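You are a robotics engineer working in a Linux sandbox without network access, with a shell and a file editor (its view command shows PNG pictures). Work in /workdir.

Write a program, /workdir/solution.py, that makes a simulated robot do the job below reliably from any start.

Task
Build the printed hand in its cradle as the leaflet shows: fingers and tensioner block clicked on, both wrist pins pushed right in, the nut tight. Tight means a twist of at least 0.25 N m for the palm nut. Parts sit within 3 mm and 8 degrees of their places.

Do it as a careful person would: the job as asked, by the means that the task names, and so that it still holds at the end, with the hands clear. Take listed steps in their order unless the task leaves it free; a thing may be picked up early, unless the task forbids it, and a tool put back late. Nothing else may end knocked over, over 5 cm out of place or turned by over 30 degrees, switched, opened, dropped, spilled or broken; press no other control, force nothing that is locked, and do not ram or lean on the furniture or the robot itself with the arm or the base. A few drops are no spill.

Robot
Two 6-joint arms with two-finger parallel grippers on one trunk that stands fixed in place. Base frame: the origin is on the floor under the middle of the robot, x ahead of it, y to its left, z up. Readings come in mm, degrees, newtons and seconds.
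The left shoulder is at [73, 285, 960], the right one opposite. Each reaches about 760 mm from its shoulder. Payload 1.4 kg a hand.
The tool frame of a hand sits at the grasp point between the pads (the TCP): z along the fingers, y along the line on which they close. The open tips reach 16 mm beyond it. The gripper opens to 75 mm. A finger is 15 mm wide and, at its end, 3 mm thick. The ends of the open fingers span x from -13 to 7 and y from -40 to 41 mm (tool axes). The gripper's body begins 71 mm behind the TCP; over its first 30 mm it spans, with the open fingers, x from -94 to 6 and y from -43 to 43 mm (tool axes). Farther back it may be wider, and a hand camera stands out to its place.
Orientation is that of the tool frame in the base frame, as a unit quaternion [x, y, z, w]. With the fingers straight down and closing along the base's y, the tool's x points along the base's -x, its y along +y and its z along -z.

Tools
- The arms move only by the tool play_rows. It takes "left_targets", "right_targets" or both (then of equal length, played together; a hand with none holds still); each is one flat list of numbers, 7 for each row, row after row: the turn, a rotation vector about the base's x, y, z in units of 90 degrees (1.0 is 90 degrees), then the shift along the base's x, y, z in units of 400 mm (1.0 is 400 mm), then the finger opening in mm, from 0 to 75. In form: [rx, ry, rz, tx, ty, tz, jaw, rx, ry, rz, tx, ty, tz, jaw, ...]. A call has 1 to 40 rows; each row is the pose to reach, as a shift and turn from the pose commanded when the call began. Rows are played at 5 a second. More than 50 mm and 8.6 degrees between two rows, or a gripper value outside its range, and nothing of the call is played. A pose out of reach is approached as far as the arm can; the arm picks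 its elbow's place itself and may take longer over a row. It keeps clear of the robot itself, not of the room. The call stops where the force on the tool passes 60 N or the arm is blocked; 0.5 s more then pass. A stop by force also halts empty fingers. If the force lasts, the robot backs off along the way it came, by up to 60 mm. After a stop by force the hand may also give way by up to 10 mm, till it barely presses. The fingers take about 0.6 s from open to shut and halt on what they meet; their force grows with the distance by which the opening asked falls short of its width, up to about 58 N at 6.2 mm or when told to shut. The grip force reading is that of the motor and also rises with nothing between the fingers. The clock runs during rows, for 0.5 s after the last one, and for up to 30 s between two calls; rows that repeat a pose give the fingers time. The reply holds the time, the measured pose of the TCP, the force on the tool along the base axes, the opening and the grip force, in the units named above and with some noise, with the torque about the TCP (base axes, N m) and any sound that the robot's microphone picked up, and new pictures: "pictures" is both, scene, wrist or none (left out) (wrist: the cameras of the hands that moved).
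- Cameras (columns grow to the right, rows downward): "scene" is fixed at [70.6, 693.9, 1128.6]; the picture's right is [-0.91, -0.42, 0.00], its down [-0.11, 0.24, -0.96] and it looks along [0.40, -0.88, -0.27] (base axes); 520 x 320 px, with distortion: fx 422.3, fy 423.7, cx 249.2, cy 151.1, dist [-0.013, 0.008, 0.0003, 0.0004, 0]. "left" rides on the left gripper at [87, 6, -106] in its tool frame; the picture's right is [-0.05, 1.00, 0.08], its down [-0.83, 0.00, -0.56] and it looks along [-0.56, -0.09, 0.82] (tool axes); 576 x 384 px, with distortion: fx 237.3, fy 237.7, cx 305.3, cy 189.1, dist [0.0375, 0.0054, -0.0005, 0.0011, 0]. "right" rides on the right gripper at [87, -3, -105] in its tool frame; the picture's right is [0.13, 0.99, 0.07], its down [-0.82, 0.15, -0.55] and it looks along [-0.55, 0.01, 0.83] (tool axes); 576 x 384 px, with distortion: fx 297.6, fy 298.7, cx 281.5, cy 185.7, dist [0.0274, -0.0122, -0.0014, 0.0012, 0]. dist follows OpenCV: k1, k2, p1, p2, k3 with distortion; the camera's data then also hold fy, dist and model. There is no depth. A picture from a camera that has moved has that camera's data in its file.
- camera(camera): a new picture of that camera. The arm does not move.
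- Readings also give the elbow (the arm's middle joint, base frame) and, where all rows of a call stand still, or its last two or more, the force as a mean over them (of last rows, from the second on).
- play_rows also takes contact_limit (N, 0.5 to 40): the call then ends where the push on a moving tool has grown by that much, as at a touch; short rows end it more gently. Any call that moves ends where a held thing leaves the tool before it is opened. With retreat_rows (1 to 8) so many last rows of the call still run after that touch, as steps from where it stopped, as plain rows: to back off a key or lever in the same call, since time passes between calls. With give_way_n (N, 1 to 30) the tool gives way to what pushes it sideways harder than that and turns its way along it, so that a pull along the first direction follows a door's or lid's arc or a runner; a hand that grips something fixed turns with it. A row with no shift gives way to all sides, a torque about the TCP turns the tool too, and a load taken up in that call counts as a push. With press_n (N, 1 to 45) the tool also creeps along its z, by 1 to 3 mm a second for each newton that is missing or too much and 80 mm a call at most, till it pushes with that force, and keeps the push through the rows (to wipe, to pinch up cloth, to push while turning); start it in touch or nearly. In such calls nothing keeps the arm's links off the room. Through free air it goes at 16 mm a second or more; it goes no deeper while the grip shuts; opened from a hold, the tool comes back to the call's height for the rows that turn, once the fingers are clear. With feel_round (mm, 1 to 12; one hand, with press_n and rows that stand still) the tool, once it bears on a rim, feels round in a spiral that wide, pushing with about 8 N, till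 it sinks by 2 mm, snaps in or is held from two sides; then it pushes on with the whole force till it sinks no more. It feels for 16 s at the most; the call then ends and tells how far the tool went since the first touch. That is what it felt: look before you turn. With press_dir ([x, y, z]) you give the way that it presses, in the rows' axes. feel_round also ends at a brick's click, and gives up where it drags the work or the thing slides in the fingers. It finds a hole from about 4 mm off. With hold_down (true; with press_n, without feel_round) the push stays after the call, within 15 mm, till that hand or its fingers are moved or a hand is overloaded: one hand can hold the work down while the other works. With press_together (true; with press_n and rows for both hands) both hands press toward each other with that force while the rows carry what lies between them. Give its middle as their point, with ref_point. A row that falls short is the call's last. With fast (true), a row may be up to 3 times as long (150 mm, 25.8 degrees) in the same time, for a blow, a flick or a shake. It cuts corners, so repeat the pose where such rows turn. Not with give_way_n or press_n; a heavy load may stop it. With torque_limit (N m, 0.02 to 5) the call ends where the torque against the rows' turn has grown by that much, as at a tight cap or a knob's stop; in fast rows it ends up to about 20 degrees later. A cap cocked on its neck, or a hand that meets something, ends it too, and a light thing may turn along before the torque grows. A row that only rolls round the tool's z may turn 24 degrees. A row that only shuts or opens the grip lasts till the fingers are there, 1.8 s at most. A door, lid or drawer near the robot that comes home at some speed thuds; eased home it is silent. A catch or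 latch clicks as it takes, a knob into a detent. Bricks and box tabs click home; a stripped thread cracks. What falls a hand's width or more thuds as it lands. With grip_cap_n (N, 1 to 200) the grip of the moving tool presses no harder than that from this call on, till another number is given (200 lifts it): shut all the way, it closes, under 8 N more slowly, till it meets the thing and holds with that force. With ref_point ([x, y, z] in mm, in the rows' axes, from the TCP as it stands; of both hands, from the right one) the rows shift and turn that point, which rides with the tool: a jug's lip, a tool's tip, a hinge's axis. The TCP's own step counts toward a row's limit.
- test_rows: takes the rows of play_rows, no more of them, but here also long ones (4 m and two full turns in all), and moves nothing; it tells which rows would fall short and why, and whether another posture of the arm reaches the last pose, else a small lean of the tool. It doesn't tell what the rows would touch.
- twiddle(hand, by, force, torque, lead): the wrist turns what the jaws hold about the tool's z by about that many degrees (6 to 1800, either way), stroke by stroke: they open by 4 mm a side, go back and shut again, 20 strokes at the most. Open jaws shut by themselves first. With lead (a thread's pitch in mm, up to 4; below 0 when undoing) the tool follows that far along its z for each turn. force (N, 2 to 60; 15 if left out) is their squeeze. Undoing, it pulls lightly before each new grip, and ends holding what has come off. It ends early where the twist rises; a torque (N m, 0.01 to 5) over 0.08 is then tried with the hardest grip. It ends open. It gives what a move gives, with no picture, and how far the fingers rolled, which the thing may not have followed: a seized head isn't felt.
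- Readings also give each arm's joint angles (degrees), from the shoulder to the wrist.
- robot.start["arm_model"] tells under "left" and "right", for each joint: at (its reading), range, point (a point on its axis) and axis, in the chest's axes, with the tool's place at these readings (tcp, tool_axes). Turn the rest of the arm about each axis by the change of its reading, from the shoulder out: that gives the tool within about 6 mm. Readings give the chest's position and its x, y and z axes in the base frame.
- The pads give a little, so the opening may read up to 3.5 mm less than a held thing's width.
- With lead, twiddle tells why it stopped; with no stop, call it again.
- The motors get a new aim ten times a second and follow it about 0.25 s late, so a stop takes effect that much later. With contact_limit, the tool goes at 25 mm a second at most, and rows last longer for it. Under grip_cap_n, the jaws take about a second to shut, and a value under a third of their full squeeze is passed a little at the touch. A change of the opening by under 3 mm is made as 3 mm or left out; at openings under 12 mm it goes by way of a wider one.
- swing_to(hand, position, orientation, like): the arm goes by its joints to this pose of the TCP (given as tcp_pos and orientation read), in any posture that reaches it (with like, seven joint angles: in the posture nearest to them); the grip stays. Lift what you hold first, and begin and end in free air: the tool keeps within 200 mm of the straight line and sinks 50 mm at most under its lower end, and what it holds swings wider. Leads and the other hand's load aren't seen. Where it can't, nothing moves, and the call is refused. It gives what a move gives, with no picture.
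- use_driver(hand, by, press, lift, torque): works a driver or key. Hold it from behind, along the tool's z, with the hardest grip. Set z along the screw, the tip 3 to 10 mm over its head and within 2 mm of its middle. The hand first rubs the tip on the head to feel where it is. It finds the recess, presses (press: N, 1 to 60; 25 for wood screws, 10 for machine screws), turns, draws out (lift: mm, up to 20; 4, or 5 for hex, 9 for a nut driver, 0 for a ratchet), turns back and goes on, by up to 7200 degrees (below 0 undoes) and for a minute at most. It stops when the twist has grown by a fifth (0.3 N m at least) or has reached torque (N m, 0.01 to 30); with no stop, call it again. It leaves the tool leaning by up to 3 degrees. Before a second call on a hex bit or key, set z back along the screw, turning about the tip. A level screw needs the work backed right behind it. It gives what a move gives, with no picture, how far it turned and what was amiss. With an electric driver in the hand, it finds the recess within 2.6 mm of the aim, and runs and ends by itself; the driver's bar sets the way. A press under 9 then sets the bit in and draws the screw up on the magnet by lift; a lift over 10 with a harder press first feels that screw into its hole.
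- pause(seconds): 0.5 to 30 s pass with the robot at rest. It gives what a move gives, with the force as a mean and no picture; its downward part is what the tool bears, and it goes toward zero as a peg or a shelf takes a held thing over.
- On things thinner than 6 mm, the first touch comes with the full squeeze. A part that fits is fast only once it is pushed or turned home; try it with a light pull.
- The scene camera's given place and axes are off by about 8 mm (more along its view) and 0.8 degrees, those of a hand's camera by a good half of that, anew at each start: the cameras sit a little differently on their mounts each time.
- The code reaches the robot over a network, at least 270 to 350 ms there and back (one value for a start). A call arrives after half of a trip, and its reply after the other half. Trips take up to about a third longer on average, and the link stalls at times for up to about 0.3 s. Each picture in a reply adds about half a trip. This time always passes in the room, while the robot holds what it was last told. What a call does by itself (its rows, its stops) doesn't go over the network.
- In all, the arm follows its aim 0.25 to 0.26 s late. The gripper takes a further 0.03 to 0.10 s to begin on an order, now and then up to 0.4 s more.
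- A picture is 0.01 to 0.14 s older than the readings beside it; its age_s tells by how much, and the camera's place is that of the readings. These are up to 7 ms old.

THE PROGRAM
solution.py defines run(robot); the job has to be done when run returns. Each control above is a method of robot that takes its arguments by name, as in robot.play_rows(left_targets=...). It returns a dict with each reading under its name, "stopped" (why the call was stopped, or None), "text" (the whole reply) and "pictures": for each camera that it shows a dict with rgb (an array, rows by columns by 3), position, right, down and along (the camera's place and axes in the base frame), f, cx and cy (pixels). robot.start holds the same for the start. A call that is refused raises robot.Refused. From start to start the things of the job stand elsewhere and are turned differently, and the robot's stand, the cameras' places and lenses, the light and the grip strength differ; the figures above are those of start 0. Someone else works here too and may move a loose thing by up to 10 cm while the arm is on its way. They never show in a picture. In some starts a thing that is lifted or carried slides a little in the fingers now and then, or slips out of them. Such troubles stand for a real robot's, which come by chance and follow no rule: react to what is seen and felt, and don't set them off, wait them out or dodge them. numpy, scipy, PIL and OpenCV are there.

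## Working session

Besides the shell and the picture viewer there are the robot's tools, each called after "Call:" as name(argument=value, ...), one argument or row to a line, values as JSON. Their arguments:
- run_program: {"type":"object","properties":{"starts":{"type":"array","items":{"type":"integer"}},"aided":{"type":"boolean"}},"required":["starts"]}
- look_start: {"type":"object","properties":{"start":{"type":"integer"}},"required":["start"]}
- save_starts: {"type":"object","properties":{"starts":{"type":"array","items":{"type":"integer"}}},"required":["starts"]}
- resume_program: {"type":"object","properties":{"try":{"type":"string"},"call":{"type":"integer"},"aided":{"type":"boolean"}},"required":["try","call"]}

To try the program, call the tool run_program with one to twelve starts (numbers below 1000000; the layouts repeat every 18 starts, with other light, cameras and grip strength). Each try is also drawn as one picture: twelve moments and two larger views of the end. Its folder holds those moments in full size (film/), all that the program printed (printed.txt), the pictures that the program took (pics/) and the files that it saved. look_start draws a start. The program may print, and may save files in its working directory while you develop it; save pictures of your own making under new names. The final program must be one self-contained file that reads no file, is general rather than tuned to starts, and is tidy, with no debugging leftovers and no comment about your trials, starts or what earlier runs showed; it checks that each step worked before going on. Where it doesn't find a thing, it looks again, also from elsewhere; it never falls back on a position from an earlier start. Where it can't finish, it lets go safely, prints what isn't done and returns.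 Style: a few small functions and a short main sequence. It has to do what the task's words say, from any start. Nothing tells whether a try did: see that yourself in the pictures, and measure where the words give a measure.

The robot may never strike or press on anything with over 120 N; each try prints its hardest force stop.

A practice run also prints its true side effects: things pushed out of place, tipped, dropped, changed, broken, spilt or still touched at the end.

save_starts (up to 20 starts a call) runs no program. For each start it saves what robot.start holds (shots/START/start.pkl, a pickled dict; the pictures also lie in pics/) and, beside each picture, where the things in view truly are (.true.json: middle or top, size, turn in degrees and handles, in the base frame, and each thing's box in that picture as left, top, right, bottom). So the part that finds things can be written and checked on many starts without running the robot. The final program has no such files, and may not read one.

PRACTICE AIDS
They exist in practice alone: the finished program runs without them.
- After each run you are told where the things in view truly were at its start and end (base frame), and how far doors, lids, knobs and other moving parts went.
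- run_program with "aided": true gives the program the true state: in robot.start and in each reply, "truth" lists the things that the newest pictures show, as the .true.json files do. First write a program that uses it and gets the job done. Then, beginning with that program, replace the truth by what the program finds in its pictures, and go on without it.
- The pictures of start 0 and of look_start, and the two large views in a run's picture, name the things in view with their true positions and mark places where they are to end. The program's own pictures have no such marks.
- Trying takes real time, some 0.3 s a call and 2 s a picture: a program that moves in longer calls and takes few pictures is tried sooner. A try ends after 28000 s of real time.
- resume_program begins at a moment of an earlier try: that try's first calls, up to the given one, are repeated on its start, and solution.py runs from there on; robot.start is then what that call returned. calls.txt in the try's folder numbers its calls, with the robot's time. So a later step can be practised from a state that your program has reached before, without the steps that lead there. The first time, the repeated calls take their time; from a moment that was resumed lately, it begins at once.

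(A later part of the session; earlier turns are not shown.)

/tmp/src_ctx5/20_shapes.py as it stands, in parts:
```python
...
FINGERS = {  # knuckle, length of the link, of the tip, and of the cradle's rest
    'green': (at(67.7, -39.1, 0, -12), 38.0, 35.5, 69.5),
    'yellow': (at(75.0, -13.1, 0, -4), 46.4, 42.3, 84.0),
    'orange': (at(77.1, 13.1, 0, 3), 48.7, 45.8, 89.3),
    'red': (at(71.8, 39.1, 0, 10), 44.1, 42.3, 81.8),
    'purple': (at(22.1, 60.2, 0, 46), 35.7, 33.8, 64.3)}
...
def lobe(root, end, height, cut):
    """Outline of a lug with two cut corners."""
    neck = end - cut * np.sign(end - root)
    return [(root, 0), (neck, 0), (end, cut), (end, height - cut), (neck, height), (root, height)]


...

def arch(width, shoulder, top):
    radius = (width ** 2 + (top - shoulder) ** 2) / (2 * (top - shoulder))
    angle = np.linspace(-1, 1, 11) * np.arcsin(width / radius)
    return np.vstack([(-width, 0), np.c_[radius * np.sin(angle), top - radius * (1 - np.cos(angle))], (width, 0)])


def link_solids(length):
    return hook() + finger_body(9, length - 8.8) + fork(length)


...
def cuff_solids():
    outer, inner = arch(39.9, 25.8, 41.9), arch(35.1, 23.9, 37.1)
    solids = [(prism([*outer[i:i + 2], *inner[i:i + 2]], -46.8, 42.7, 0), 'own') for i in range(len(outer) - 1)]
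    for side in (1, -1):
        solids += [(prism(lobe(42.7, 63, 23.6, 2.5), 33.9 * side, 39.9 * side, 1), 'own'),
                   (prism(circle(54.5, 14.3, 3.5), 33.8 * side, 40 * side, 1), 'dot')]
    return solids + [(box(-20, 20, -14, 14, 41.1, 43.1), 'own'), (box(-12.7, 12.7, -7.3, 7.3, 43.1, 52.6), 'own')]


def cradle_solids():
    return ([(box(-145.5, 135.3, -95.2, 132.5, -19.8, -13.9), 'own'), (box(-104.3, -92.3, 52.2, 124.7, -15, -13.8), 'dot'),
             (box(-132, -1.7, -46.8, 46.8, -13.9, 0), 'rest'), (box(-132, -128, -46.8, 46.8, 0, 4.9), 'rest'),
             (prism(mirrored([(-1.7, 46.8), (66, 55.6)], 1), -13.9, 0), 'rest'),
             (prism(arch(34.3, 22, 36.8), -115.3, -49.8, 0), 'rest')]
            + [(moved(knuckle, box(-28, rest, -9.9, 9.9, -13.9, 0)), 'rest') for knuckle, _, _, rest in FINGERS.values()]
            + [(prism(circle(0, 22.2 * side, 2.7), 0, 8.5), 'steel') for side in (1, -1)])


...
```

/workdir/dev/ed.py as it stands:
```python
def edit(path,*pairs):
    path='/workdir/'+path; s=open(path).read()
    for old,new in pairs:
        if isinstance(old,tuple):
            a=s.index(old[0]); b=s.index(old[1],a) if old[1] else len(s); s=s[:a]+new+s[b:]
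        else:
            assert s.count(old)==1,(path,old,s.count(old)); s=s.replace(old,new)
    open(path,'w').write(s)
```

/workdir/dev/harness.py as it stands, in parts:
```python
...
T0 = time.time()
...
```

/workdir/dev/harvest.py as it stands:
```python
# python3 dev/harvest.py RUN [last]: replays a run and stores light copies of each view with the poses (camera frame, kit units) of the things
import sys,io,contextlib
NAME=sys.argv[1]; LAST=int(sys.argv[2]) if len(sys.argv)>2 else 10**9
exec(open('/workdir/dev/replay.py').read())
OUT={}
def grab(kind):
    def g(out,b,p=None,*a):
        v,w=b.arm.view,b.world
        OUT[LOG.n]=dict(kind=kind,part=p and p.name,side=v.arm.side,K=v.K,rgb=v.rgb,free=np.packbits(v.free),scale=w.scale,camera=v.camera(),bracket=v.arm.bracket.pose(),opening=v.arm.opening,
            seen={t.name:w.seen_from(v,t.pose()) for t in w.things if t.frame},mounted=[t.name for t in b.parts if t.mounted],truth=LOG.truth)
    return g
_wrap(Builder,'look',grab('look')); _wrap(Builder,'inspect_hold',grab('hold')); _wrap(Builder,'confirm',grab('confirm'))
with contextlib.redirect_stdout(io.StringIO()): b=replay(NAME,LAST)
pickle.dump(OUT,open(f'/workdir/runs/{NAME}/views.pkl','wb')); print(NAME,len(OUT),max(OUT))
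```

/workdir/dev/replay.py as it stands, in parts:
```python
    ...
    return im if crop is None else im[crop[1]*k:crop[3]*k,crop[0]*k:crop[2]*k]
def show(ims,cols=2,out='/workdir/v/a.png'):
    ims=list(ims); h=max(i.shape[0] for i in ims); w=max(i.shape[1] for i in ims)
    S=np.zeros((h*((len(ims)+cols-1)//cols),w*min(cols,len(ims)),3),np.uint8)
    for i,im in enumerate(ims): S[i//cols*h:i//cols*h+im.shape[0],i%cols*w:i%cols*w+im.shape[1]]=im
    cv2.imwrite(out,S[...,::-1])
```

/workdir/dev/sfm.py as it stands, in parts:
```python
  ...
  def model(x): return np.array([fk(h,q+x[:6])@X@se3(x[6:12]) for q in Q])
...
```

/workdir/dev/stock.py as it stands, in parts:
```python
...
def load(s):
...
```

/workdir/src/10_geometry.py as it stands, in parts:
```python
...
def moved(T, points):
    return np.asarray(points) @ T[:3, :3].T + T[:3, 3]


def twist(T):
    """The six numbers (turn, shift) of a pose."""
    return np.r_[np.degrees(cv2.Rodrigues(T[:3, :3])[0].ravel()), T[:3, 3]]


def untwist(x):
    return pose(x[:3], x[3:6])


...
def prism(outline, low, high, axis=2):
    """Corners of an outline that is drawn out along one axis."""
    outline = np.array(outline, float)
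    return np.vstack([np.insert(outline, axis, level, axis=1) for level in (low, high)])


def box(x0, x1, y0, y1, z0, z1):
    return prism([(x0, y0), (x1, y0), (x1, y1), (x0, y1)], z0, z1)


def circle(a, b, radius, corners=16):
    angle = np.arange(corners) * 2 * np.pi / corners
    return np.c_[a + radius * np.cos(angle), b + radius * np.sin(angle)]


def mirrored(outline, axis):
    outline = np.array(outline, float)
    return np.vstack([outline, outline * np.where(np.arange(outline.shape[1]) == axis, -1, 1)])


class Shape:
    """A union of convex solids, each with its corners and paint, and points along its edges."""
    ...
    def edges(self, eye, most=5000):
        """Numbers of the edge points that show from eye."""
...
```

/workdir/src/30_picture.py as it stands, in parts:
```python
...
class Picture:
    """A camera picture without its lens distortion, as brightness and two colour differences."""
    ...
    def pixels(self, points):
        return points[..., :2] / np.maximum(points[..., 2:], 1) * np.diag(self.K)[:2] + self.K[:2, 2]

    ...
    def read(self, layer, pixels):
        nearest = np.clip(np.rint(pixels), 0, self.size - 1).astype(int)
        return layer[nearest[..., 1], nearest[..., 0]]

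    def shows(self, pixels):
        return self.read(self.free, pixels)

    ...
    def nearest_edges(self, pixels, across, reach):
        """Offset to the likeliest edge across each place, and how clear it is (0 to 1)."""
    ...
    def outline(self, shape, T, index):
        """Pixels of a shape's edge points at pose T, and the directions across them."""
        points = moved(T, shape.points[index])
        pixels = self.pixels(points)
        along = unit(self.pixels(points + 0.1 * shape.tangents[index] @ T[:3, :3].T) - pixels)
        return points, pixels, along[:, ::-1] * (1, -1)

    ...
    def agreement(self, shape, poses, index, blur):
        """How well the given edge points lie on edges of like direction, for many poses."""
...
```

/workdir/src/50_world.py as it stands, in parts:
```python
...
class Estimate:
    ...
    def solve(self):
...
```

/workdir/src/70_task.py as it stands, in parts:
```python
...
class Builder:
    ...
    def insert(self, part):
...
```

```bash
cd /workdir && (for s in 19 28 34; do python3 dev/harvest.py 020_start$s 480; done > /tmp/h1.txt 2>&1; python3 dev/harvest.py 020_start35 >>/tmp/h1.txt 2>&1; python3 dev/harvest.py 019_start18 >> /tmp/h1.txt 2>&1 ) &
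cd /workdir && cat src/10_geometry.py | sed -n 75,194p && cat > dev/views.py <<'EOF'
# harvested views (dev/harvest.py): V(run) -> {call: dict}; pic(d) -> Picture
import pickle,glob
for _f in sorted(glob.glob('/workdir/src/[1-6]*.py')): exec(compile(open(_f).read(),_f,'exec'))
np.set_printoptions(suppress=True,precision=1,linewidth=200)
def V(name): return pickle.load(open(f'/workdir/runs/{name}/views.pkl','rb'))
def pic(d):
    if 'pic' not in d:
        K=d['K']; p=Picture(dict(rgb=d['rgb'],f=K[0,0],fy=K[1,1],cx=K[0,2],cy=K[1,2])); p.free=np.unpackbits(d['free']).reshape(p.free.shape)>0; d['pic']=p
    return d['pic']
def show(ims,cols=2,out='/workdir/v/a.png'):
    ims=list(ims); h=max(i.shape[0] for i in ims); w=max(i.shape[1] for i in ims)
    S=np.zeros((h*((len(ims)+cols-1)//cols),w*min(cols,len(ims)),3),np.uint8)
    for i,im in enumerate(ims): S[i//cols*h:i//cols*h+im.shape[0],i%cols*w:i%cols*w+im.shape[1]]=im
    cv2.imwrite(out,S[...,::-1])
def draw(d,shape,T,size=400,span=None,label='',dots=True,gamma=.75):
    p=pic(d); c=p.pixels(moved(T,shape.middle)); span=span or 2.3*shape.radius/moved(T,shape.middle)[2]*p.K[0,0]; z=size/span
    im=cv2.warpAffine(np.uint8(255*(p.rgb/255)**gamma),np.array([[z,0,size/2-z*c[0]],[0,z,size/2-z*c[1]]]),(size,size),flags=cv2.INTER_CUBIC)
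    px=p.pixels(moved(T,shape.points[shape.edges(inv(T)[:3,3])]))
    for u in (px[p.shows(px)]-c)*z+size/2 if dots else []: cv2.circle(im,tuple((u*8).astype(int).tolist()),4,(0,255,255),-1,cv2.LINE_AA,3)
    cv2.putText(im,label,(2,12),0,.45,(255,0,0),1); return im
EOF
cat > /tmp/t2.py <<'EOF'
exec(open('/workdir/dev/views.py').read())
sh=Shape(cuff_solids(),1.2); C=[]
for s in (33,27,30,20,24,29,31):
    L=[]
    for n,d in V(f'020_start{s}').items():
        T=d['seen'].get('cuff')
        if T is None: continue
        for x,sg in ((-46.8,-1),(42.7,1)):
            eye=inv(T)[:3,3]-(x,0,20); px=pic(d).pixels(moved(T,[(x,y,z) for y in (-40,0,40) for z in (0,26)]))
            if pic(d).shows(px).all() and 'cuff' not in d['mounted']: L.append((sg*eye[0]/norm(eye)**2*d['K'][0,0],s,n,x,d))
    C+=sorted(L,key=lambda c:-c[0])[:2]
ims=[]
for q,s,n,x,d in sorted(C,key=lambda c:-c[0])[:9]:
    y,z=np.meshgrid(np.arange(-50,50,.2),np.arange(58,-6,-.2)); T=d['seen']['cuff']
    px=pic(d).pixels(moved(T,np.dstack([0*y+x,y,z])))
    im=cv2.remap(np.uint8(255*(d['rgb']/255)**.6),np.float32(px),None,cv2.INTER_CUBIC)
    for a in (arch(39.9,25.8,41.9),arch(35.1,23.9,37.1)):
        for u in a: cv2.circle(im,(int((u[0]+50)*5),int((58-u[1])*5)),2,(0,255,255),-1)
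    cv2.putText(im,f'{s} {n} {x} {q:.1f}',(2,12),0,.45,(255,0,0),1); ims.append(im)
show(ims,3)
EOF
python3 /tmp/t2.py
```

```text
def around(reach, step):
    return np.arange(-round(reach / step), round(reach / step) + 1) * step


# ---------------------------------------------------------------- solids

def prism(outline, low, high, axis=2):
    """Corners of an outline that is drawn out along one axis."""
    outline = np.array(outline, float)
    return np.vstack([np.insert(outline, axis, level, axis=1) for level in (low, high)])


def box(x0, x1, y0, y1, z0, z1):
    return prism([(x0, y0), (x1, y0), (x1, y1), (x0, y1)], z0, z1)


def circle(a, b, radius, corners=16):
    angle = np.arange(corners) * 2 * np.pi / corners
    return np.c_[a + radius * np.cos(angle), b + radius * np.sin(angle)]


def mirrored(outline, axis):
    outline = np.array(outline, float)
    return np.vstack([outline, outline * np.where(np.arange(outline.shape[1]) == axis, -1, 1)])


class Shape:
    """A union of convex solids, each with its corners and paint, and points along its edges."""

    def __init__(self, solids, spacing=1.2):
        self.solids = [corners for corners, _ in solids]
        self.paints = np.array([paint for _, paint in solids])
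        self.corners = np.vstack(self.solids)
        hulls = [ConvexHull(corners) for corners in self.solids]
        planes = [np.unique(hull.equations.round(5), axis=0) for hull in hulls]
        self.planes = np.vstack(planes)
        self.first_plane = np.cumsum([0] + [len(p) for p in planes[:-1]])
        rows, first = [], 0
        for number, hull in enumerate(hulls):
            for face, corner in np.argwhere(hull.neighbors > np.arange(len(hull.neighbors))[:, None]):
                normals = hull.equations[[face, hull.neighbors[face, corner]], :3]
                a, b = np.delete(hull.simplices[face], corner) + first
                length = norm(self.corners[a] - self.corners[b])
                if normals[0] @ normals[1] < 0.995 and length > 0.4:
                    count = max(1, round(length / spacing))
                    rows += [(a, b, number, (i + 0.5) / count, length / count / spacing, *normals.ravel())
                             for i in range(count)]
            first += len(hull.points)
        rows = np.array(rows)
        self._keep(rows)
        self._keep(rows[self._exposed()])
        self.middle = (self.corners.min(0) + self.corners.max(0)) / 2
        self.radius = norm(self.corners - self.middle, axis=1).max()
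        self.skin, self.skin_paints = self._scatter(hulls)

    def _scatter(self, hulls, count=400):
        """Points all over the surface, and their paints."""
        triangles = np.vstack([hull.points[hull.simplices] for hull in hulls])
        paints = np.repeat(self.paints, [len(hull.simplices) for hull in hulls])
        areas = norm(np.cross(triangles[:, 1] - triangles[:, 0], triangles[:, 2] - triangles[:, 0]), axis=1)
        random = np.random.default_rng(0)
        chosen = random.choice(len(areas), count, p=areas / areas.sum())
        points = np.einsum('ni,nij->nj', random.dirichlet([2, 2, 2], count), triangles[chosen])
        outside = (self.depths(points) < 0.2).sum(1) == 1
        return points[outside], paints[chosen][outside]

    def _keep(self, rows):
        self.rows = rows
        a, b = self.corners[rows[:, :2].T.astype(int)]
        self.points, self.tangents = a + (b - a) * rows[:, 3:4], unit(b - a)
        self.owner, self.share = rows[:, 2].astype(int), np.minimum(rows[:, 4], 1)
        self.normals = rows[:, 5:].reshape(-1, 2, 3)

    def _exposed(self):
        """Edges that are neither buried in another solid nor flush with one of the same paint."""
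        alike = self.paints[self.owner][:, None] == self.paints
        alike[np.arange(len(alike)), self.owner] = False
        keep = self.depths(self.points).min(1) > -0.05
        for face, other in (self.normals.transpose(1, 0, 2), self.normals.transpose(1, 0, 2)[::-1]):
            onward = self.points + 0.3 * unit(other - face * (face * other).sum(1, keepdims=True))
            below, above = self.depths(onward - 0.15 * face), self.depths(onward + 0.15 * face)
            keep &= ~(((below < 0) & alike).any(1) & (above.min(1) > 0))
        return keep

    def _along_normals(self, vectors):
        return (np.float32(vectors)[:, None] @ self.planes[:, :3].T.astype(np.float32, 'C'))[:, 0]

    def depths(self, points):
        """About how far each point lies outside each solid."""
        return np.maximum.reduceat(self._along_normals(points) + np.float32(self.planes[:, 3]), self.first_plane, axis=1)

    def _crossings(self, eye, points, margin):
        """How far along the lines from eye to the points each plane is passed inwards, and the shape is met."""
        rate = self._along_normals(points - eye) + np.float32(1e-9)
        crossing = (margin - self.planes[:, :3] @ eye - self.planes[:, 3]).astype(np.float32) / rate
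        inwards = np.where(rate < 0, crossing, 0)
        enter = np.maximum.reduceat(inwards, self.first_plane, axis=1)
        leave = np.minimum.reduceat(np.where(rate > 0, crossing, 1), self.first_plane, axis=1)
        return inwards, np.where(enter < leave, enter, 1).min(1)

    def hides(self, eye, points, margin=-0.08):
        """Which points lie behind the shape, seen from eye."""
        return self._crossings(eye, points, margin)[1] < 1

    def looks(self, eye, points):
        """What shows on the lines from eye to the points: a column for each paint, and the facing of the part's own."""
        inwards, first = self._crossings(eye, points, 0)
        plane = (inwards == first[:, None]).argmax(1)
        paint = np.where(first < 1, self.paints[np.searchsorted(self.first_plane, plane, 'right') - 1], '')
        return paint[:, None] == np.unique(self.paints), self.planes[plane, :3] * (paint == 'own')[:, None]

    def edges(self, eye, most=5000):
        """Numbers of the edge points that show from eye."""
        facing = np.einsum('nij,nj->ni', self.normals, eye - self.points) > 0
        sharp = (self.normals[:, 0] * self.normals[:, 1]).sum(1) < 0.8
        index = np.flatnonzero((facing[:, 0] != facing[:, 1]) | (sharp & facing[:, 0]))
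        index = index[::len(index) // most + 1]
        return index[~self.hides(eye, self.points[index])]
```

View /workdir/v/a.png

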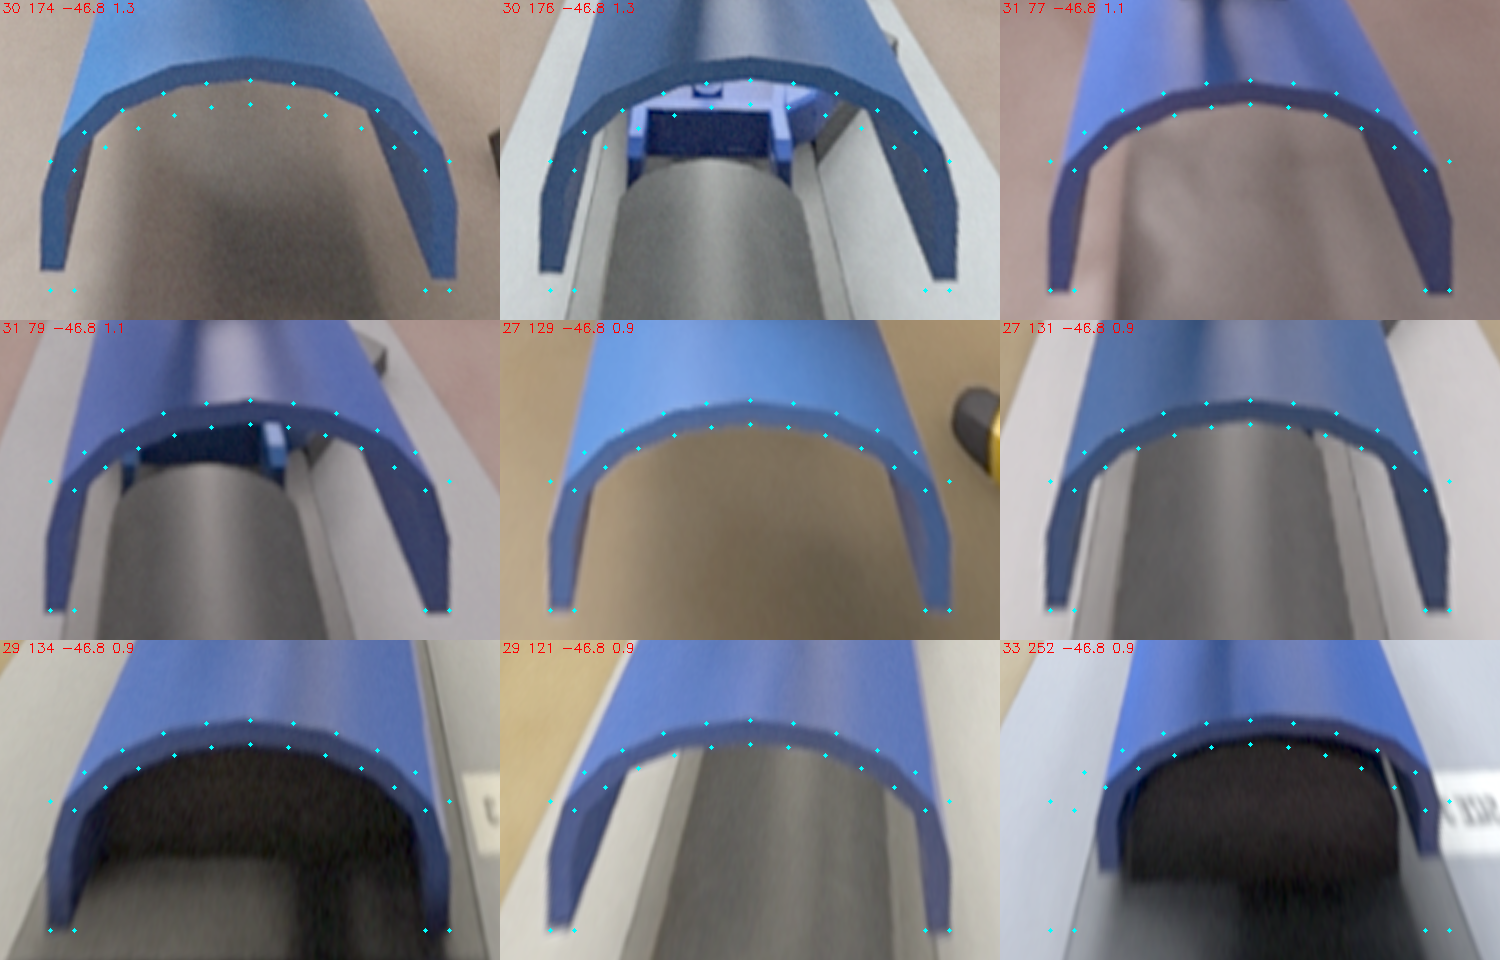

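```bash
cd /workdir && cat /tmp/h1.txt; sed -n 1,74p src/10_geometry.py | grep -v '^$' | head -70; ls runs/*/views.pkl
```

```text
020_start19 63 479
020_start28 66 434
"""Builds the printed hand in its cradle.
Every part is known as a set of convex solids. The hand cameras find the parts by fitting the
edges of these models, which also calibrates the arms, and guide each part into its place.
Lengths are in mm, angles in degrees, poses are 4 x 4 matrices.
"""
import collections
import contextlib
import functools
import itertools
import cv2
import numpy as np
from numpy.linalg import inv, norm
from scipy import sparse
from scipy.sparse.linalg import spsolve
from scipy.spatial import ConvexHull
from scipy.spatial.transform import Rotation
# ---------------------------------------------------------------- poses
X, Y, Z = np.eye(3)
def pose(turn=(0, 0, 0), shift=(0, 0, 0)):
    T = np.eye(4)
    T[:3, :3] = cv2.Rodrigues(np.radians(np.array(turn, float)))[0]
    T[:3, 3] = shift
    return T
def at(x=0.0, y=0.0, z=0.0, yaw=0.0):
    return pose((0, 0, yaw), (x, y, z))
def moved(T, points):
    return np.asarray(points) @ T[:3, :3].T + T[:3, 3]
def twist(T):
    """The six numbers (turn, shift) of a pose."""
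    return np.r_[np.degrees(cv2.Rodrigues(T[:3, :3])[0].ravel()), T[:3, 3]]
def untwist(x):
    return pose(x[:3], x[3:6])
def near(A, B, shift, turn):
    difference = twist(inv(A) @ B)
    return norm(difference[3:]) < shift and norm(difference[:3]) < turn
def yaw_of(T):
    return np.degrees(np.arctan2(T[1, 0], T[0, 0]))
def unit(v):
    return v / np.maximum(norm(v, axis=-1, keepdims=True), 1e-9)
def ramp(value, zero, one):
    return np.clip((value - zero) / (one - zero), 0, 1)
def shifted(T, *steps):
    """The pose T moved to each point of a grid."""
    shifts = np.array(list(itertools.product(*steps)))
    poses = np.tile(T, (len(shifts), 1, 1))
    poses[:, :len(steps), 3] += shifts
    return poses
runs/020_start19/views.pkl
runs/020_start20/views.pkl
runs/020_start24/views.pkl
runs/020_start27/views.pkl
runs/020_start28/views.pkl
runs/020_start29/views.pkl
runs/020_start30/views.pkl
runs/020_start31/views.pkl
runs/020_start33/views.pkl
```

```bash
cd /workdir && cat > dev/refit.py <<'EOF'
# refit(model(p)->solids, P, free, obs=[[d,T]..]): shared shape parameters, a free pose for each picture
exec(open('/workdir/dev/views.py').read())
from types import SimpleNamespace as NS
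def refit(model,P,free,obs,reaches=(6,4,3,3,2,2,1.5,1.5),spread=(4,4,4,3,3,3),spacing=1.5,mask=None):
    P0=dict(P); T0=[o[1] for o in obs]; prior=np.diag(np.array(spread,float)**-2)
    for reach in reaches:
        sh=Shape(model(NS(**P)),spacing); n=len(free)
        dv=np.array([(np.vstack([c for c,_ in model(NS(**{**P,k:P[k]+.01}))])-sh.corners)/.01 for k in free]).reshape(n,len(sh.corners),3)
        H=np.eye(n)/4; g=np.array([P0[k]-P[k] for k in free])/40; back=[]; res=[]; sc=[]
        for o,Tp in zip(obs,T0):
            p,T=pic(o[0]),o[1]; idx=sh.edges(inv(T)[:3,3]); Xc,px,nr=p.outline(sh,T,idx); k=p.shows(px)&(Xc[:,2]>20)
            if mask: k&=mask(o[0],Xc)
            if k.sum()<15: back.append(None); sc.append(0); continue
            idx,Xc,px,nr=idx[k],Xc[k],px[k],nr[k]; r,c=p.nearest_edges(px,nr,reach)
            a=nr*np.diag(p.K)[:2]/Xc[:,2:]; D=np.c_[a,-(a*Xc[:,:2]).sum(1)/Xc[:,2]]@T[:3,:3]
            A=np.c_[np.radians(np.cross(sh.points[idx],D)),D]; R=sh.rows[idx]
            Bm=((dv[:,R[:,0].astype(int)]*(1-R[:,3:4])+dv[:,R[:,1].astype(int)]*R[:,3:4])*D).sum(2).T
            sg=max(.4,reach*.3); w=c*sh.share[idx]/(1+(r/sg)**2)**2/sg**2*.1
            Ai=inv(A.T*w@A+prior); AB=A.T*w@Bm; ga=A.T*w@r-prior@twist(inv(Tp)@T)
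            H+=Bm.T*w@Bm-AB.T@Ai@AB; g+=Bm.T*w@r-AB.T@Ai@ga; back.append((Ai,AB,ga)); res+=list(abs(r[c>.5])); sc.append(p.agreement(sh,[T],idx,.3)[0]); p.grains.clear()
        d=np.linalg.solve(H,g) if n else np.zeros(0)
        for k,v in zip(free,d): P[k]+=1.3*v
        for o,b in zip(obs,back):
            if b: o[1]=o[1]@untwist(1.3*b[0]@(b[2]-b[1]@d))
    print('resid %.3f edges %.2f'%(np.median(res),np.median(sc)),' '.join('%s=%.1f'%(k,P[k]) for k in free))
    return Shape(model(NS(**P)),spacing),np.array(sc)
RUNS=[f.split('/')[-2] for f in sorted(glob.glob('/workdir/runs/*/views.pkl'))]
EOF
cat > /tmp/t3.py <<'EOF'
exec(open('/workdir/dev/refit.py').read())
def ell(w,s,t,n=9):
    a=np.linspace(np.pi,0,n); return np.vstack([(-w,0),np.c_[w*np.cos(a),s+(t-s)*np.sin(a)],(w,0)])
def cuff(p):
    outer,inner=ell(p.w,p.s,p.t),ell(p.wi,p.si,p.ti)
    solids=[(prism([*outer[i:i+2],*inner[i:i+2]],p.x0,p.x1,0),'own') for i in range(len(outer)-1)]
    for side in (1,-1):
        solids+=[(prism(lobe(p.x1,p.le,p.lh,p.lc),p.li*side,p.w*side,1),'own'),(prism(circle(p.hx,p.hz,p.hr),(p.li-.1)*side,(p.w+.1)*side,1),'dot')]
    return solids+[(box(-p.px,p.px,-p.py,p.py,p.p0,p.p1),'own'),(box(-p.rx,p.rx,-p.ry,p.ry,p.p1,p.rt),'own')]
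P=dict(w=39.9,s=16,t=41.2,wi=35.3,si=16,ti=37,x0=-46.8,x1=42.7,le=63,lh=23.6,lc=2.5,li=33.9,hx=54.5,hz=14.3,hr=3.5,px=20,py=14,p0=41.1,p1=43.1,rx=12.7,ry=7.3,rt=52.6)
obs=[]
for r in RUNS:
    L=[];M=[]
    for n,d in V(r).items():
        T=d['seen'].get('cuff'); d['n']=f'{r[-2:]} {n}'
        if T is None or norm(T[:3,3])>260: continue
        px=(moved(T,box(-46,63,-40,40,0,30))); px=px[:,:2]/px[:,2:]*d['K'][0,0]+d['K'][:2,2]
        if ((px>0)&(px<(576,384))).all(1).mean()>.7 and 'tensioner block' not in d['mounted'] and not (d['kind']=='hold' and d['part']=='tensioner block'): (L if d['part']=='cuff' else M).append([d,T])
    obs+=L[:5]+M[::len(M)//6+1]
    t=[t for t in L[0][0]['truth'] if 'cuff' in t['name']] if L else []
    if t: print(np.array(t[0]['size'])/d['scale'],end=' ')
print(len(obs))
sh,sc=refit(cuff,P,[],obs,(10,8,6,4,3,3,2))
obs=[o for o,s in zip(obs,sc) if s>.38]; print(len(obs))
sh,sc=refit(cuff,P,list(P),obs,(4,3,3,3,2,2,2,1.5,1.5))
show([draw(o[0],sh,o[1],450,label=o[0]['n']) for o in obs[::len(obs)//8+1]],4)
EOF
time python3 /tmp/t3.py
```

```text
[ 79.7 109.3  53.5] [ 79.9 109.6  54.8] [ 80.3 109.6  54.3] [ 80.1 109.9  53.8] [ 80.4 110.2  54.6] [ 80.2 110.1  54.5] [ 80.2 109.8  53.8] [ 80.9 110.6  54.3] [ 80.1 110.1  54.1] [ 80.5 110.3  54.7] 86
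resid 0.390 edges 0.72 
83
resid 0.251 edges 0.75 w=40.3 s=14.6 t=42.3 wi=35.4 si=14.5 ti=37.8 x0=-46.9 x1=42.6 le=62.4 lh=23.4 lc=3.3 li=33.9 hx=53.9 hz=14.1 hr=4.1 px=19.8 py=13.6 p0=40.5 p1=43.1 rx=12.6 ry=7.3 rt=52.3
real	0m18.183s
user	0m14.118s
sys	0m3.731s
```

View /workdir/v/a.png

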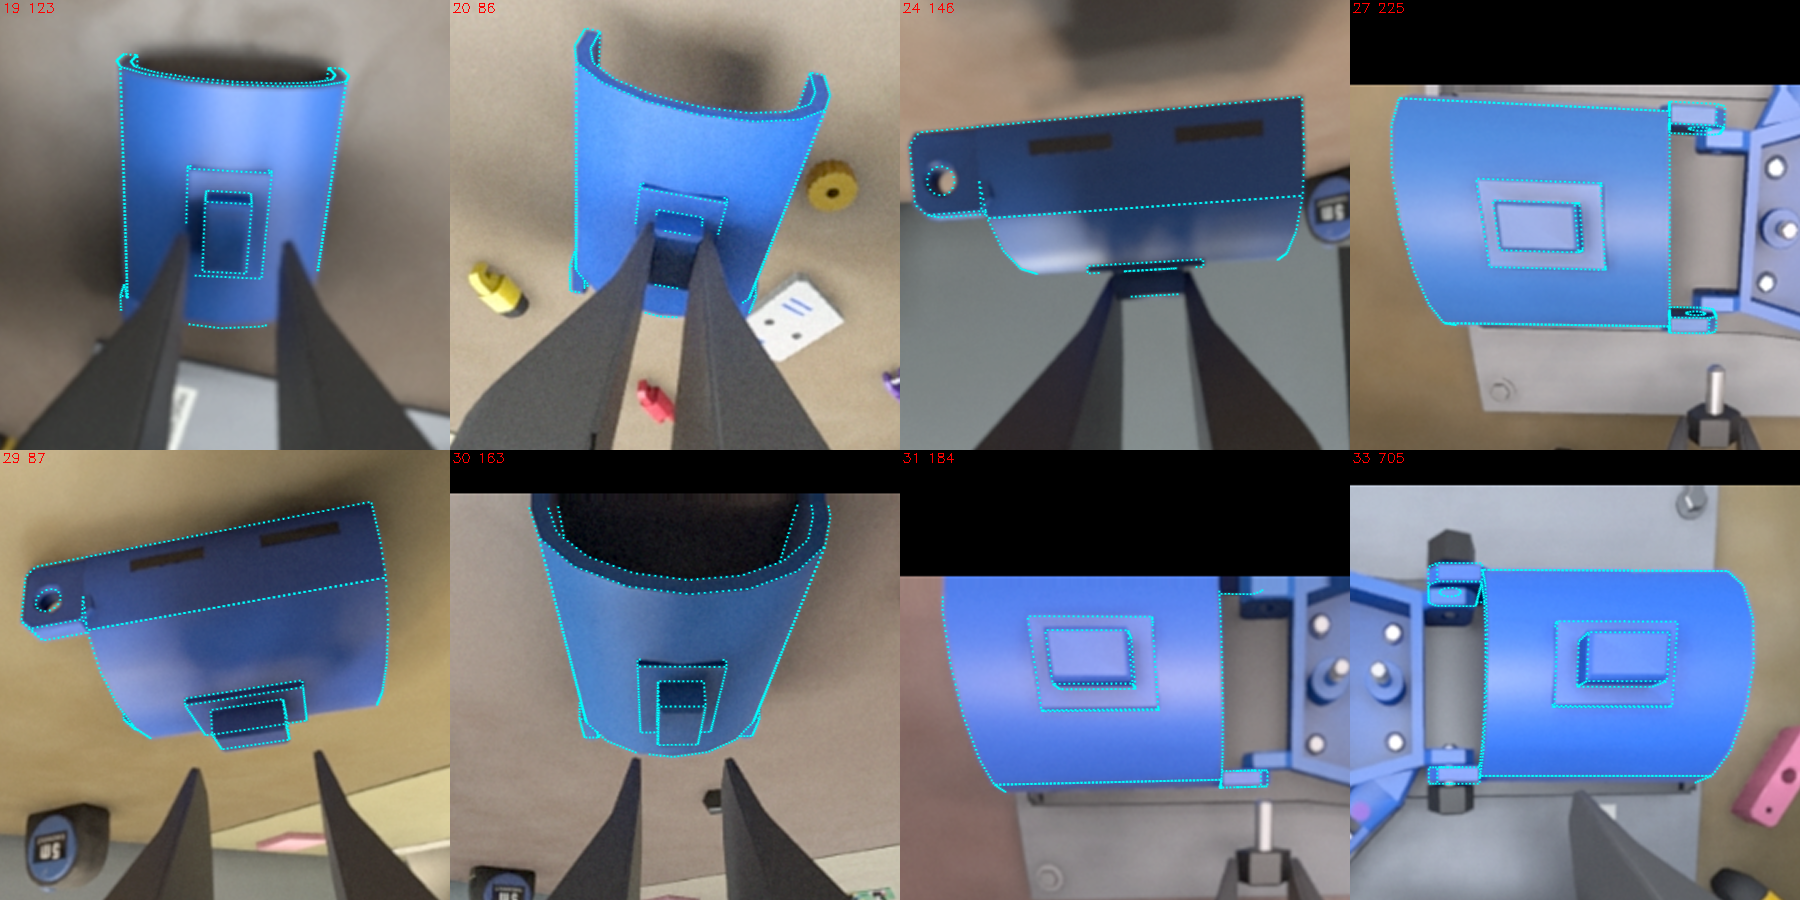

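```bash
cd /workdir && python3 - <<'EOF'
s=open('/tmp/t3.py').read()
s=s[:s.index("sh,sc=refit(cuff,P,list(P)")]+'''
P.update(w=40.2,s=14.6,t=42.3,wi=35.4,si=14.5,ti=37.8,x0=-47.1,x1=42.7,le=62.9,lc=3.3,hr=4.1)
for rt in (52.3,54.3):
    Q=dict(P,rt=rt,t=P['t']+(rt-52.3)*.7,ti=P['ti']+(rt-52.3)*.7,p1=rt-9.3,p0=rt-12); ob=[list(o) for o in obs]
    sh,sc=refit(cuff,Q,[k for k in P if k not in ('rt','x0','le','w')],ob,(4,3,3,3,2,2,2,2,2,1.5,1.5,1.5))
sh.middle=np.array([0,0,46.]); sh.radius=24
ob.sort(key=lambda o:-norm(inv(o[1])[:2,3])/norm(inv(o[1])[:3,3]-(0,0,46))**2*o[0]['K'][0,0]*(o[0]['kind']!='hold'))
show([draw(o[0],sh,o[1],400,label=o[0]['n'],dots=k) for k in (0,1) for o in ob[:4]],4)
'''
open('/tmp/t3b.py','w').write(s)
EOF
python3 /tmp/t3b.py | tail -2
```

```text
resid 0.240 edges 0.75 s=14.8 t=42.3 wi=35.4 si=14.5 ti=37.9 x1=42.7 lh=23.6 lc=3.9 li=34.0 hx=54.3 hz=14.4 hr=4.5 px=19.9 py=13.6 p0=40.7 p1=43.1 rx=12.7 ry=7.2
resid 0.232 edges 0.74 s=14.8 t=42.4 wi=35.5 si=14.5 ti=37.9 x1=42.6 lh=23.6 lc=3.9 li=34.0 hx=54.3 hz=14.5 hr=4.5 px=19.8 py=13.3 p0=42.9 p1=43.5 rx=12.6 ry=7.3
```

View /workdir/v/a.png

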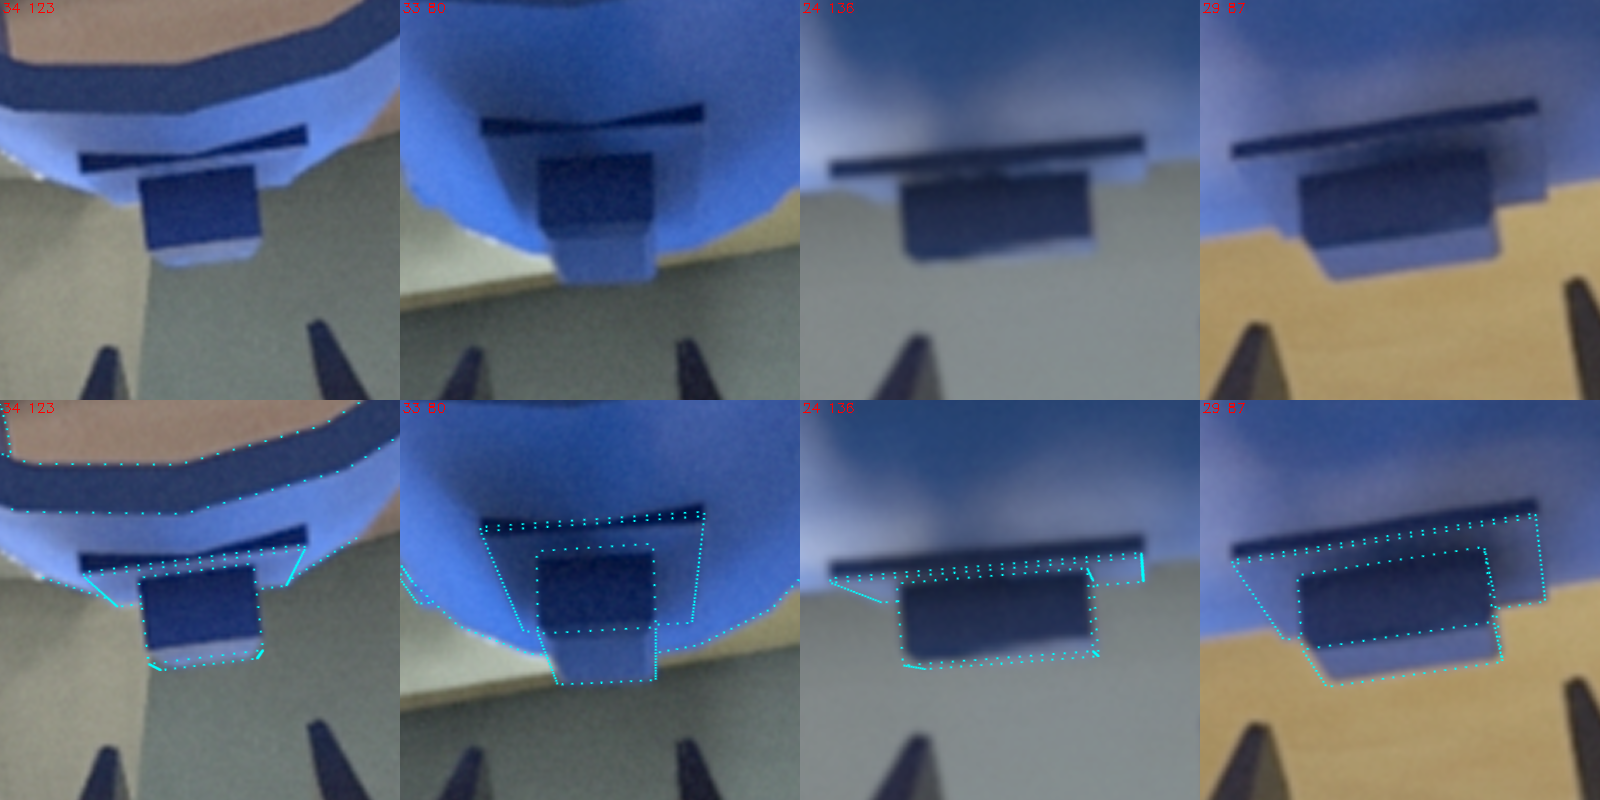

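```bash
cd /workdir && python3 - <<'EOF'
import sys; sys.path.insert(0,'dev')
from ed import edit
edit('src/20_shapes.py',
(('def arch(','def link_solids'),'''def arch(width, shoulder, top):
    """Outline of half an ellipse on two upright walls."""
    return np.vstack([(width, 0), circle(0, 0, 1)[:9] * (width, top - shoulder) + (0, shoulder), (-width, 0)])


'''),
('arch(39.9, 25.8, 41.9), arch(35.1, 23.9, 37.1)','arch(40.2, 14.6, 42.4), arch(35.4, 14.6, 37.9)'),
('-46.8, 42.7, 0), ','-47.1, 42.7, 0), '),
('lobe(42.7, 63, 23.6, 2.5), 33.9 * side, 39.9 * side','lobe(42.7, 62.9, 23.6, 3.9), 34 * side, 40.2 * side'),
('circle(54.5, 14.3, 3.5), 33.8 * side, 40 * side','circle(54.4, 14.4, 4.3), 33.9 * side, 40.3 * side'),
("box(-20, 20, -14, 14, 41.1, 43.1), 'own'), (box(-12.7, 12.7, -7.3, 7.3, 43.1, 52.6)","box(-19.9, 19.9, -13.6, 13.6, 40.6, 43.1), 'own'), (box(-12.7, 12.7, -7.3, 7.3, 43.1, 52.8)"))
EOF
grep -n "def arch" -A6 src/20_shapes.py; cat > /tmp/t4.py <<'EOF'
exec(open('/workdir/dev/refit.py').read())
def cradle(p):
    return ([(box(p.bx0, p.bx1, p.by0, p.by1, -19.8, -13.9), 'own'), (box(-104.3, -92.3, 52.2, 124.7, -15, -13.8), 'dot'),
             (box(p.x0, -1.7, -p.w, p.w, -13.9, 0), 'rest'), (box(p.x0, p.x1, -p.w, p.w, 0, p.h), 'rest'),
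             (prism(mirrored([(-1.7, p.w), (66, 55.6)], 1), -13.9, 0), 'rest'),
             (prism(arch(p.aw,p.ash,p.at), p.a0, p.a1, 0), 'rest')]
            + [(moved(knuckle, box(-28, rest, -9.9, 9.9, -13.9, 0)), 'rest') for knuckle, _, _, rest in FINGERS.values()]
            + [(prism(circle(0, 22.2 * side, 2.7), 0, 8.5), 'steel') for side in (1, -1)])
P=dict(bx0=-145.5,bx1=135.3,by0=-95.2,by1=132.5,x0=-132,x1=-128,w=46.8,h=4.9,aw=33.7,ash=14.6,at=36.4,a0=-115.3,a1=-49.8)
obs=[]
for r in RUNS:
    L=[]
    for n,d in V(r).items():
        T=d['seen']['cradle']; d['n']=f'{r[-2:]} {n}'
        if 'cuff' in d['mounted'] or norm(moved(T,(-80,0,0)))>330 or (d['kind']=='hold' and d['part']=='cuff' and norm((T-d['seen']['cuff'])[:3,3])<130): continue
        px=(moved(T,box(-120,-45,-40,40,0,30))); px=px[:,:2]/np.maximum(px[:,2:],1)*d['K'][0,0]+d['K'][:2,2]
        if ((px>0)&(px<(576,384))).all(1).mean()>.45: L.append([d,T])
    obs+=L[::len(L)//8+1]
sh,sc=refit(cradle,P,list(P)[4:],obs,(4,3,3,3,2,2,2,1.5,1.5),spacing=2.5); print(len(obs))
sh.middle=np.array([-80,0,16.]); sh.radius=65
obs.sort(key=lambda o:-pic(o[0]).shows(pic(o[0]).pixels(moved(o[1],box(-120,-45,-40,40,0,30)))).mean()**2/norm(moved(o[1],sh.middle)))
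show([draw(o[0],sh,o[1],420,label=o[0]['n'],gamma=.55) for o in obs[:24:3]],4)
EOF
python3 /tmp/t4.py
```

```text
46:def arch(width, shoulder, top):
47-    """Outline of half an ellipse on two upright walls."""
48-    return np.vstack([(width, 0), circle(0, 0, 1)[:9] * (width, top - shoulder) + (0, shoulder), (-width, 0)])
49-
50-
51-def link_solids(length):
52-    return hook() + finger_body(9, length - 8.8) + fork(length)
resid 0.209 edges 0.63 x0=-131.7 x1=-128.3 w=47.0 h=3.0 aw=34.2 ash=16.6 at=38.0 a0=-113.3 a1=-50.0
47
```

View /workdir/v/a.png

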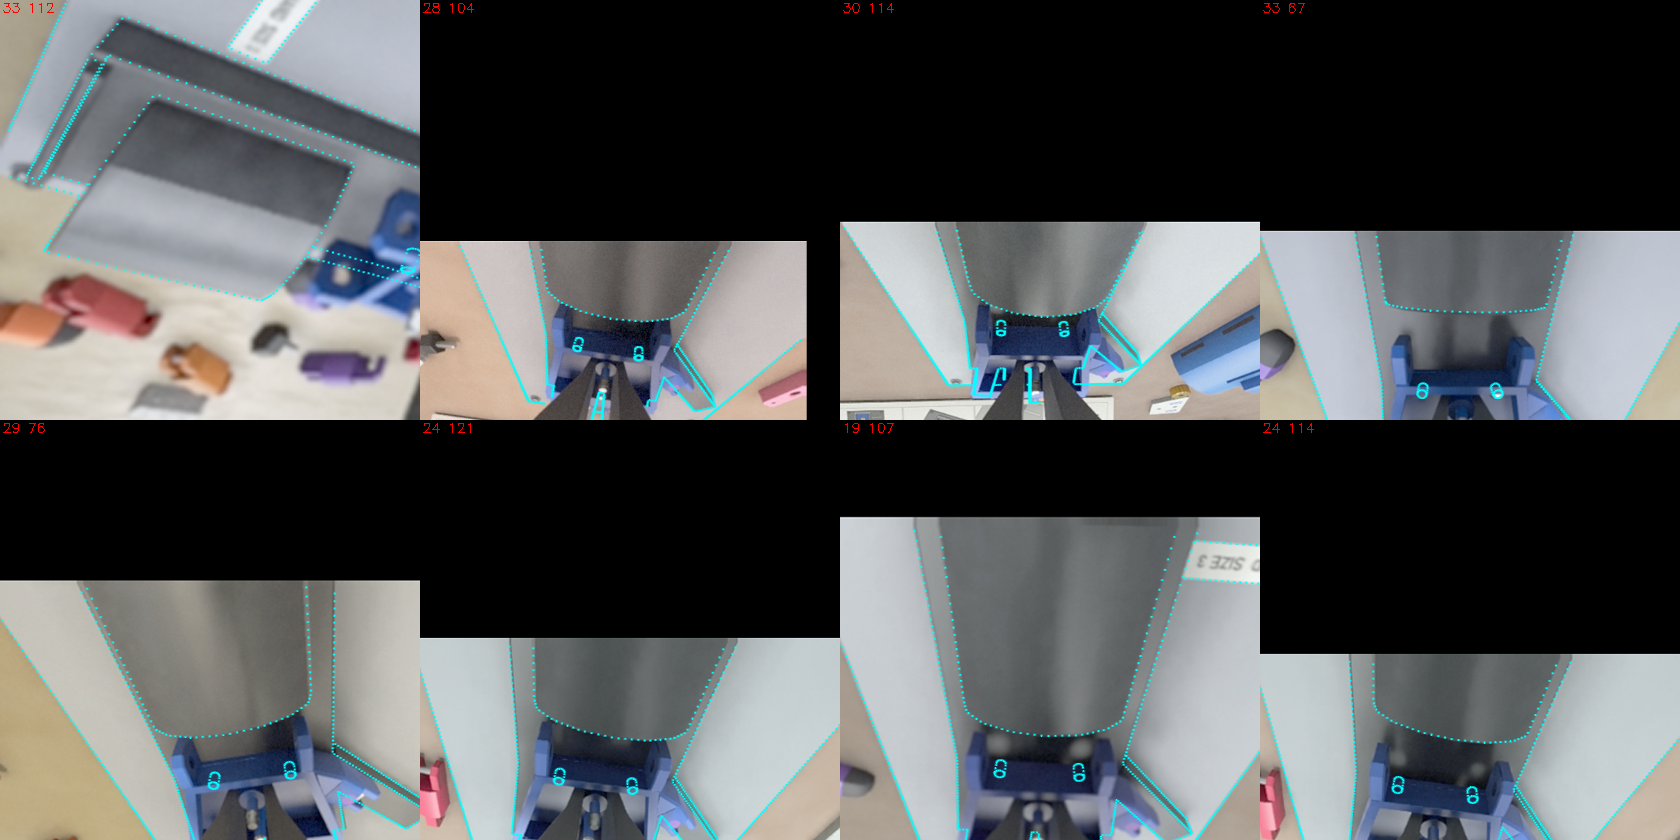

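```bash
cd /workdir && sed -i 's/arch(34.3, 22, 36.8), -115.3, -49.8/arch(34, 15.5, 37), -113.3, -49.8/' src/20_shapes.py && cat > /tmp/t5.py <<'EOF'
exec(open('/workdir/dev/refit.py').read())
def pin(p):
    return [(prism(circle(0,0,p.R,6),-p.h,0,0),'own'),(np.vstack([prism(circle(0,0,p.r),0,p.l-p.c,0),prism(circle(0,0,p.r2),p.l,p.l,0)]),'steel')]
def block(p): return [(prism(mirrored(mirrored([(p.x,p.y-p.c),(p.x-p.c,p.y)],0),1),0,p.h),'own')]
P=dict(R=9.6,h=11.8,r=3.1,l=16,c=2,r2=2); Q=dict(x=20.2,y=13.9,c=2.2,h=15)
ob={'pin':[],'block':[]}
for r in RUNS:
    L={'pin':[],'block':[]}
    for n,d in V(r).items():
        k=(d['part'] or ' ').split(' ')[-1]; d['n']=f'{r[-2:]} {n}'
        if k in L and d['kind']!='look' and d['part'] in d['seen'] and norm(d['seen'][d['part']][:3,3])<200: L[k].append([d,d['seen'][d['part']]])
    for k in L:
        ob[k]+=L[k][:12:2] if k=='pin' else L[k][:4]
        t=[t for t in L[k][0][0]['truth'] if k in t['name']] if L[k] else []
        if t and r[-1] in '047': print(k,np.array(t[0]['size'])/d['scale'],end=' ')
ims=[]
for k,m,p in (('pin',pin,P),('block',block,Q)):
    sh,sc=refit(m,p,[],ob[k],(4,3,2),spacing=1); obs=[o for o,s in zip(ob[k],sc) if s>.35]
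    sh,sc=refit(m,p,list(p),obs,(4,3,3,3,2,2,2,1.5,1.5),spacing=1); print(len(obs),len(ob[k]))
    ims+=[draw(o[0],sh,o[1],280,label=o[0]['n'],gamma=.55 if k=='pin' else 1.2) for o in obs[::len(obs)//12+1][:12 if k=='pin' else 6]]; ims+=[ims[0]*0]*(-len(ims)%6)
show(ims,6)
EOF
python3 /tmp/t5.py
```

```text
pin [17.1 19.4 28.5] pin [17.  19.2 28.3] pin [17.2 19.5 28.6] pin [16.9 20.1 28.5] pin [16.9 19.9 27.8] resid 0.418 edges 0.56 
resid 0.268 edges 0.60 R=9.6 h=11.0 r=2.7 l=15.7 c=2.3 r2=2.5
61 65
resid 0.149 edges 0.64 
resid 0.111 edges 0.65 x=19.9 y=13.9 c=2.2 h=16.0
39 40
```

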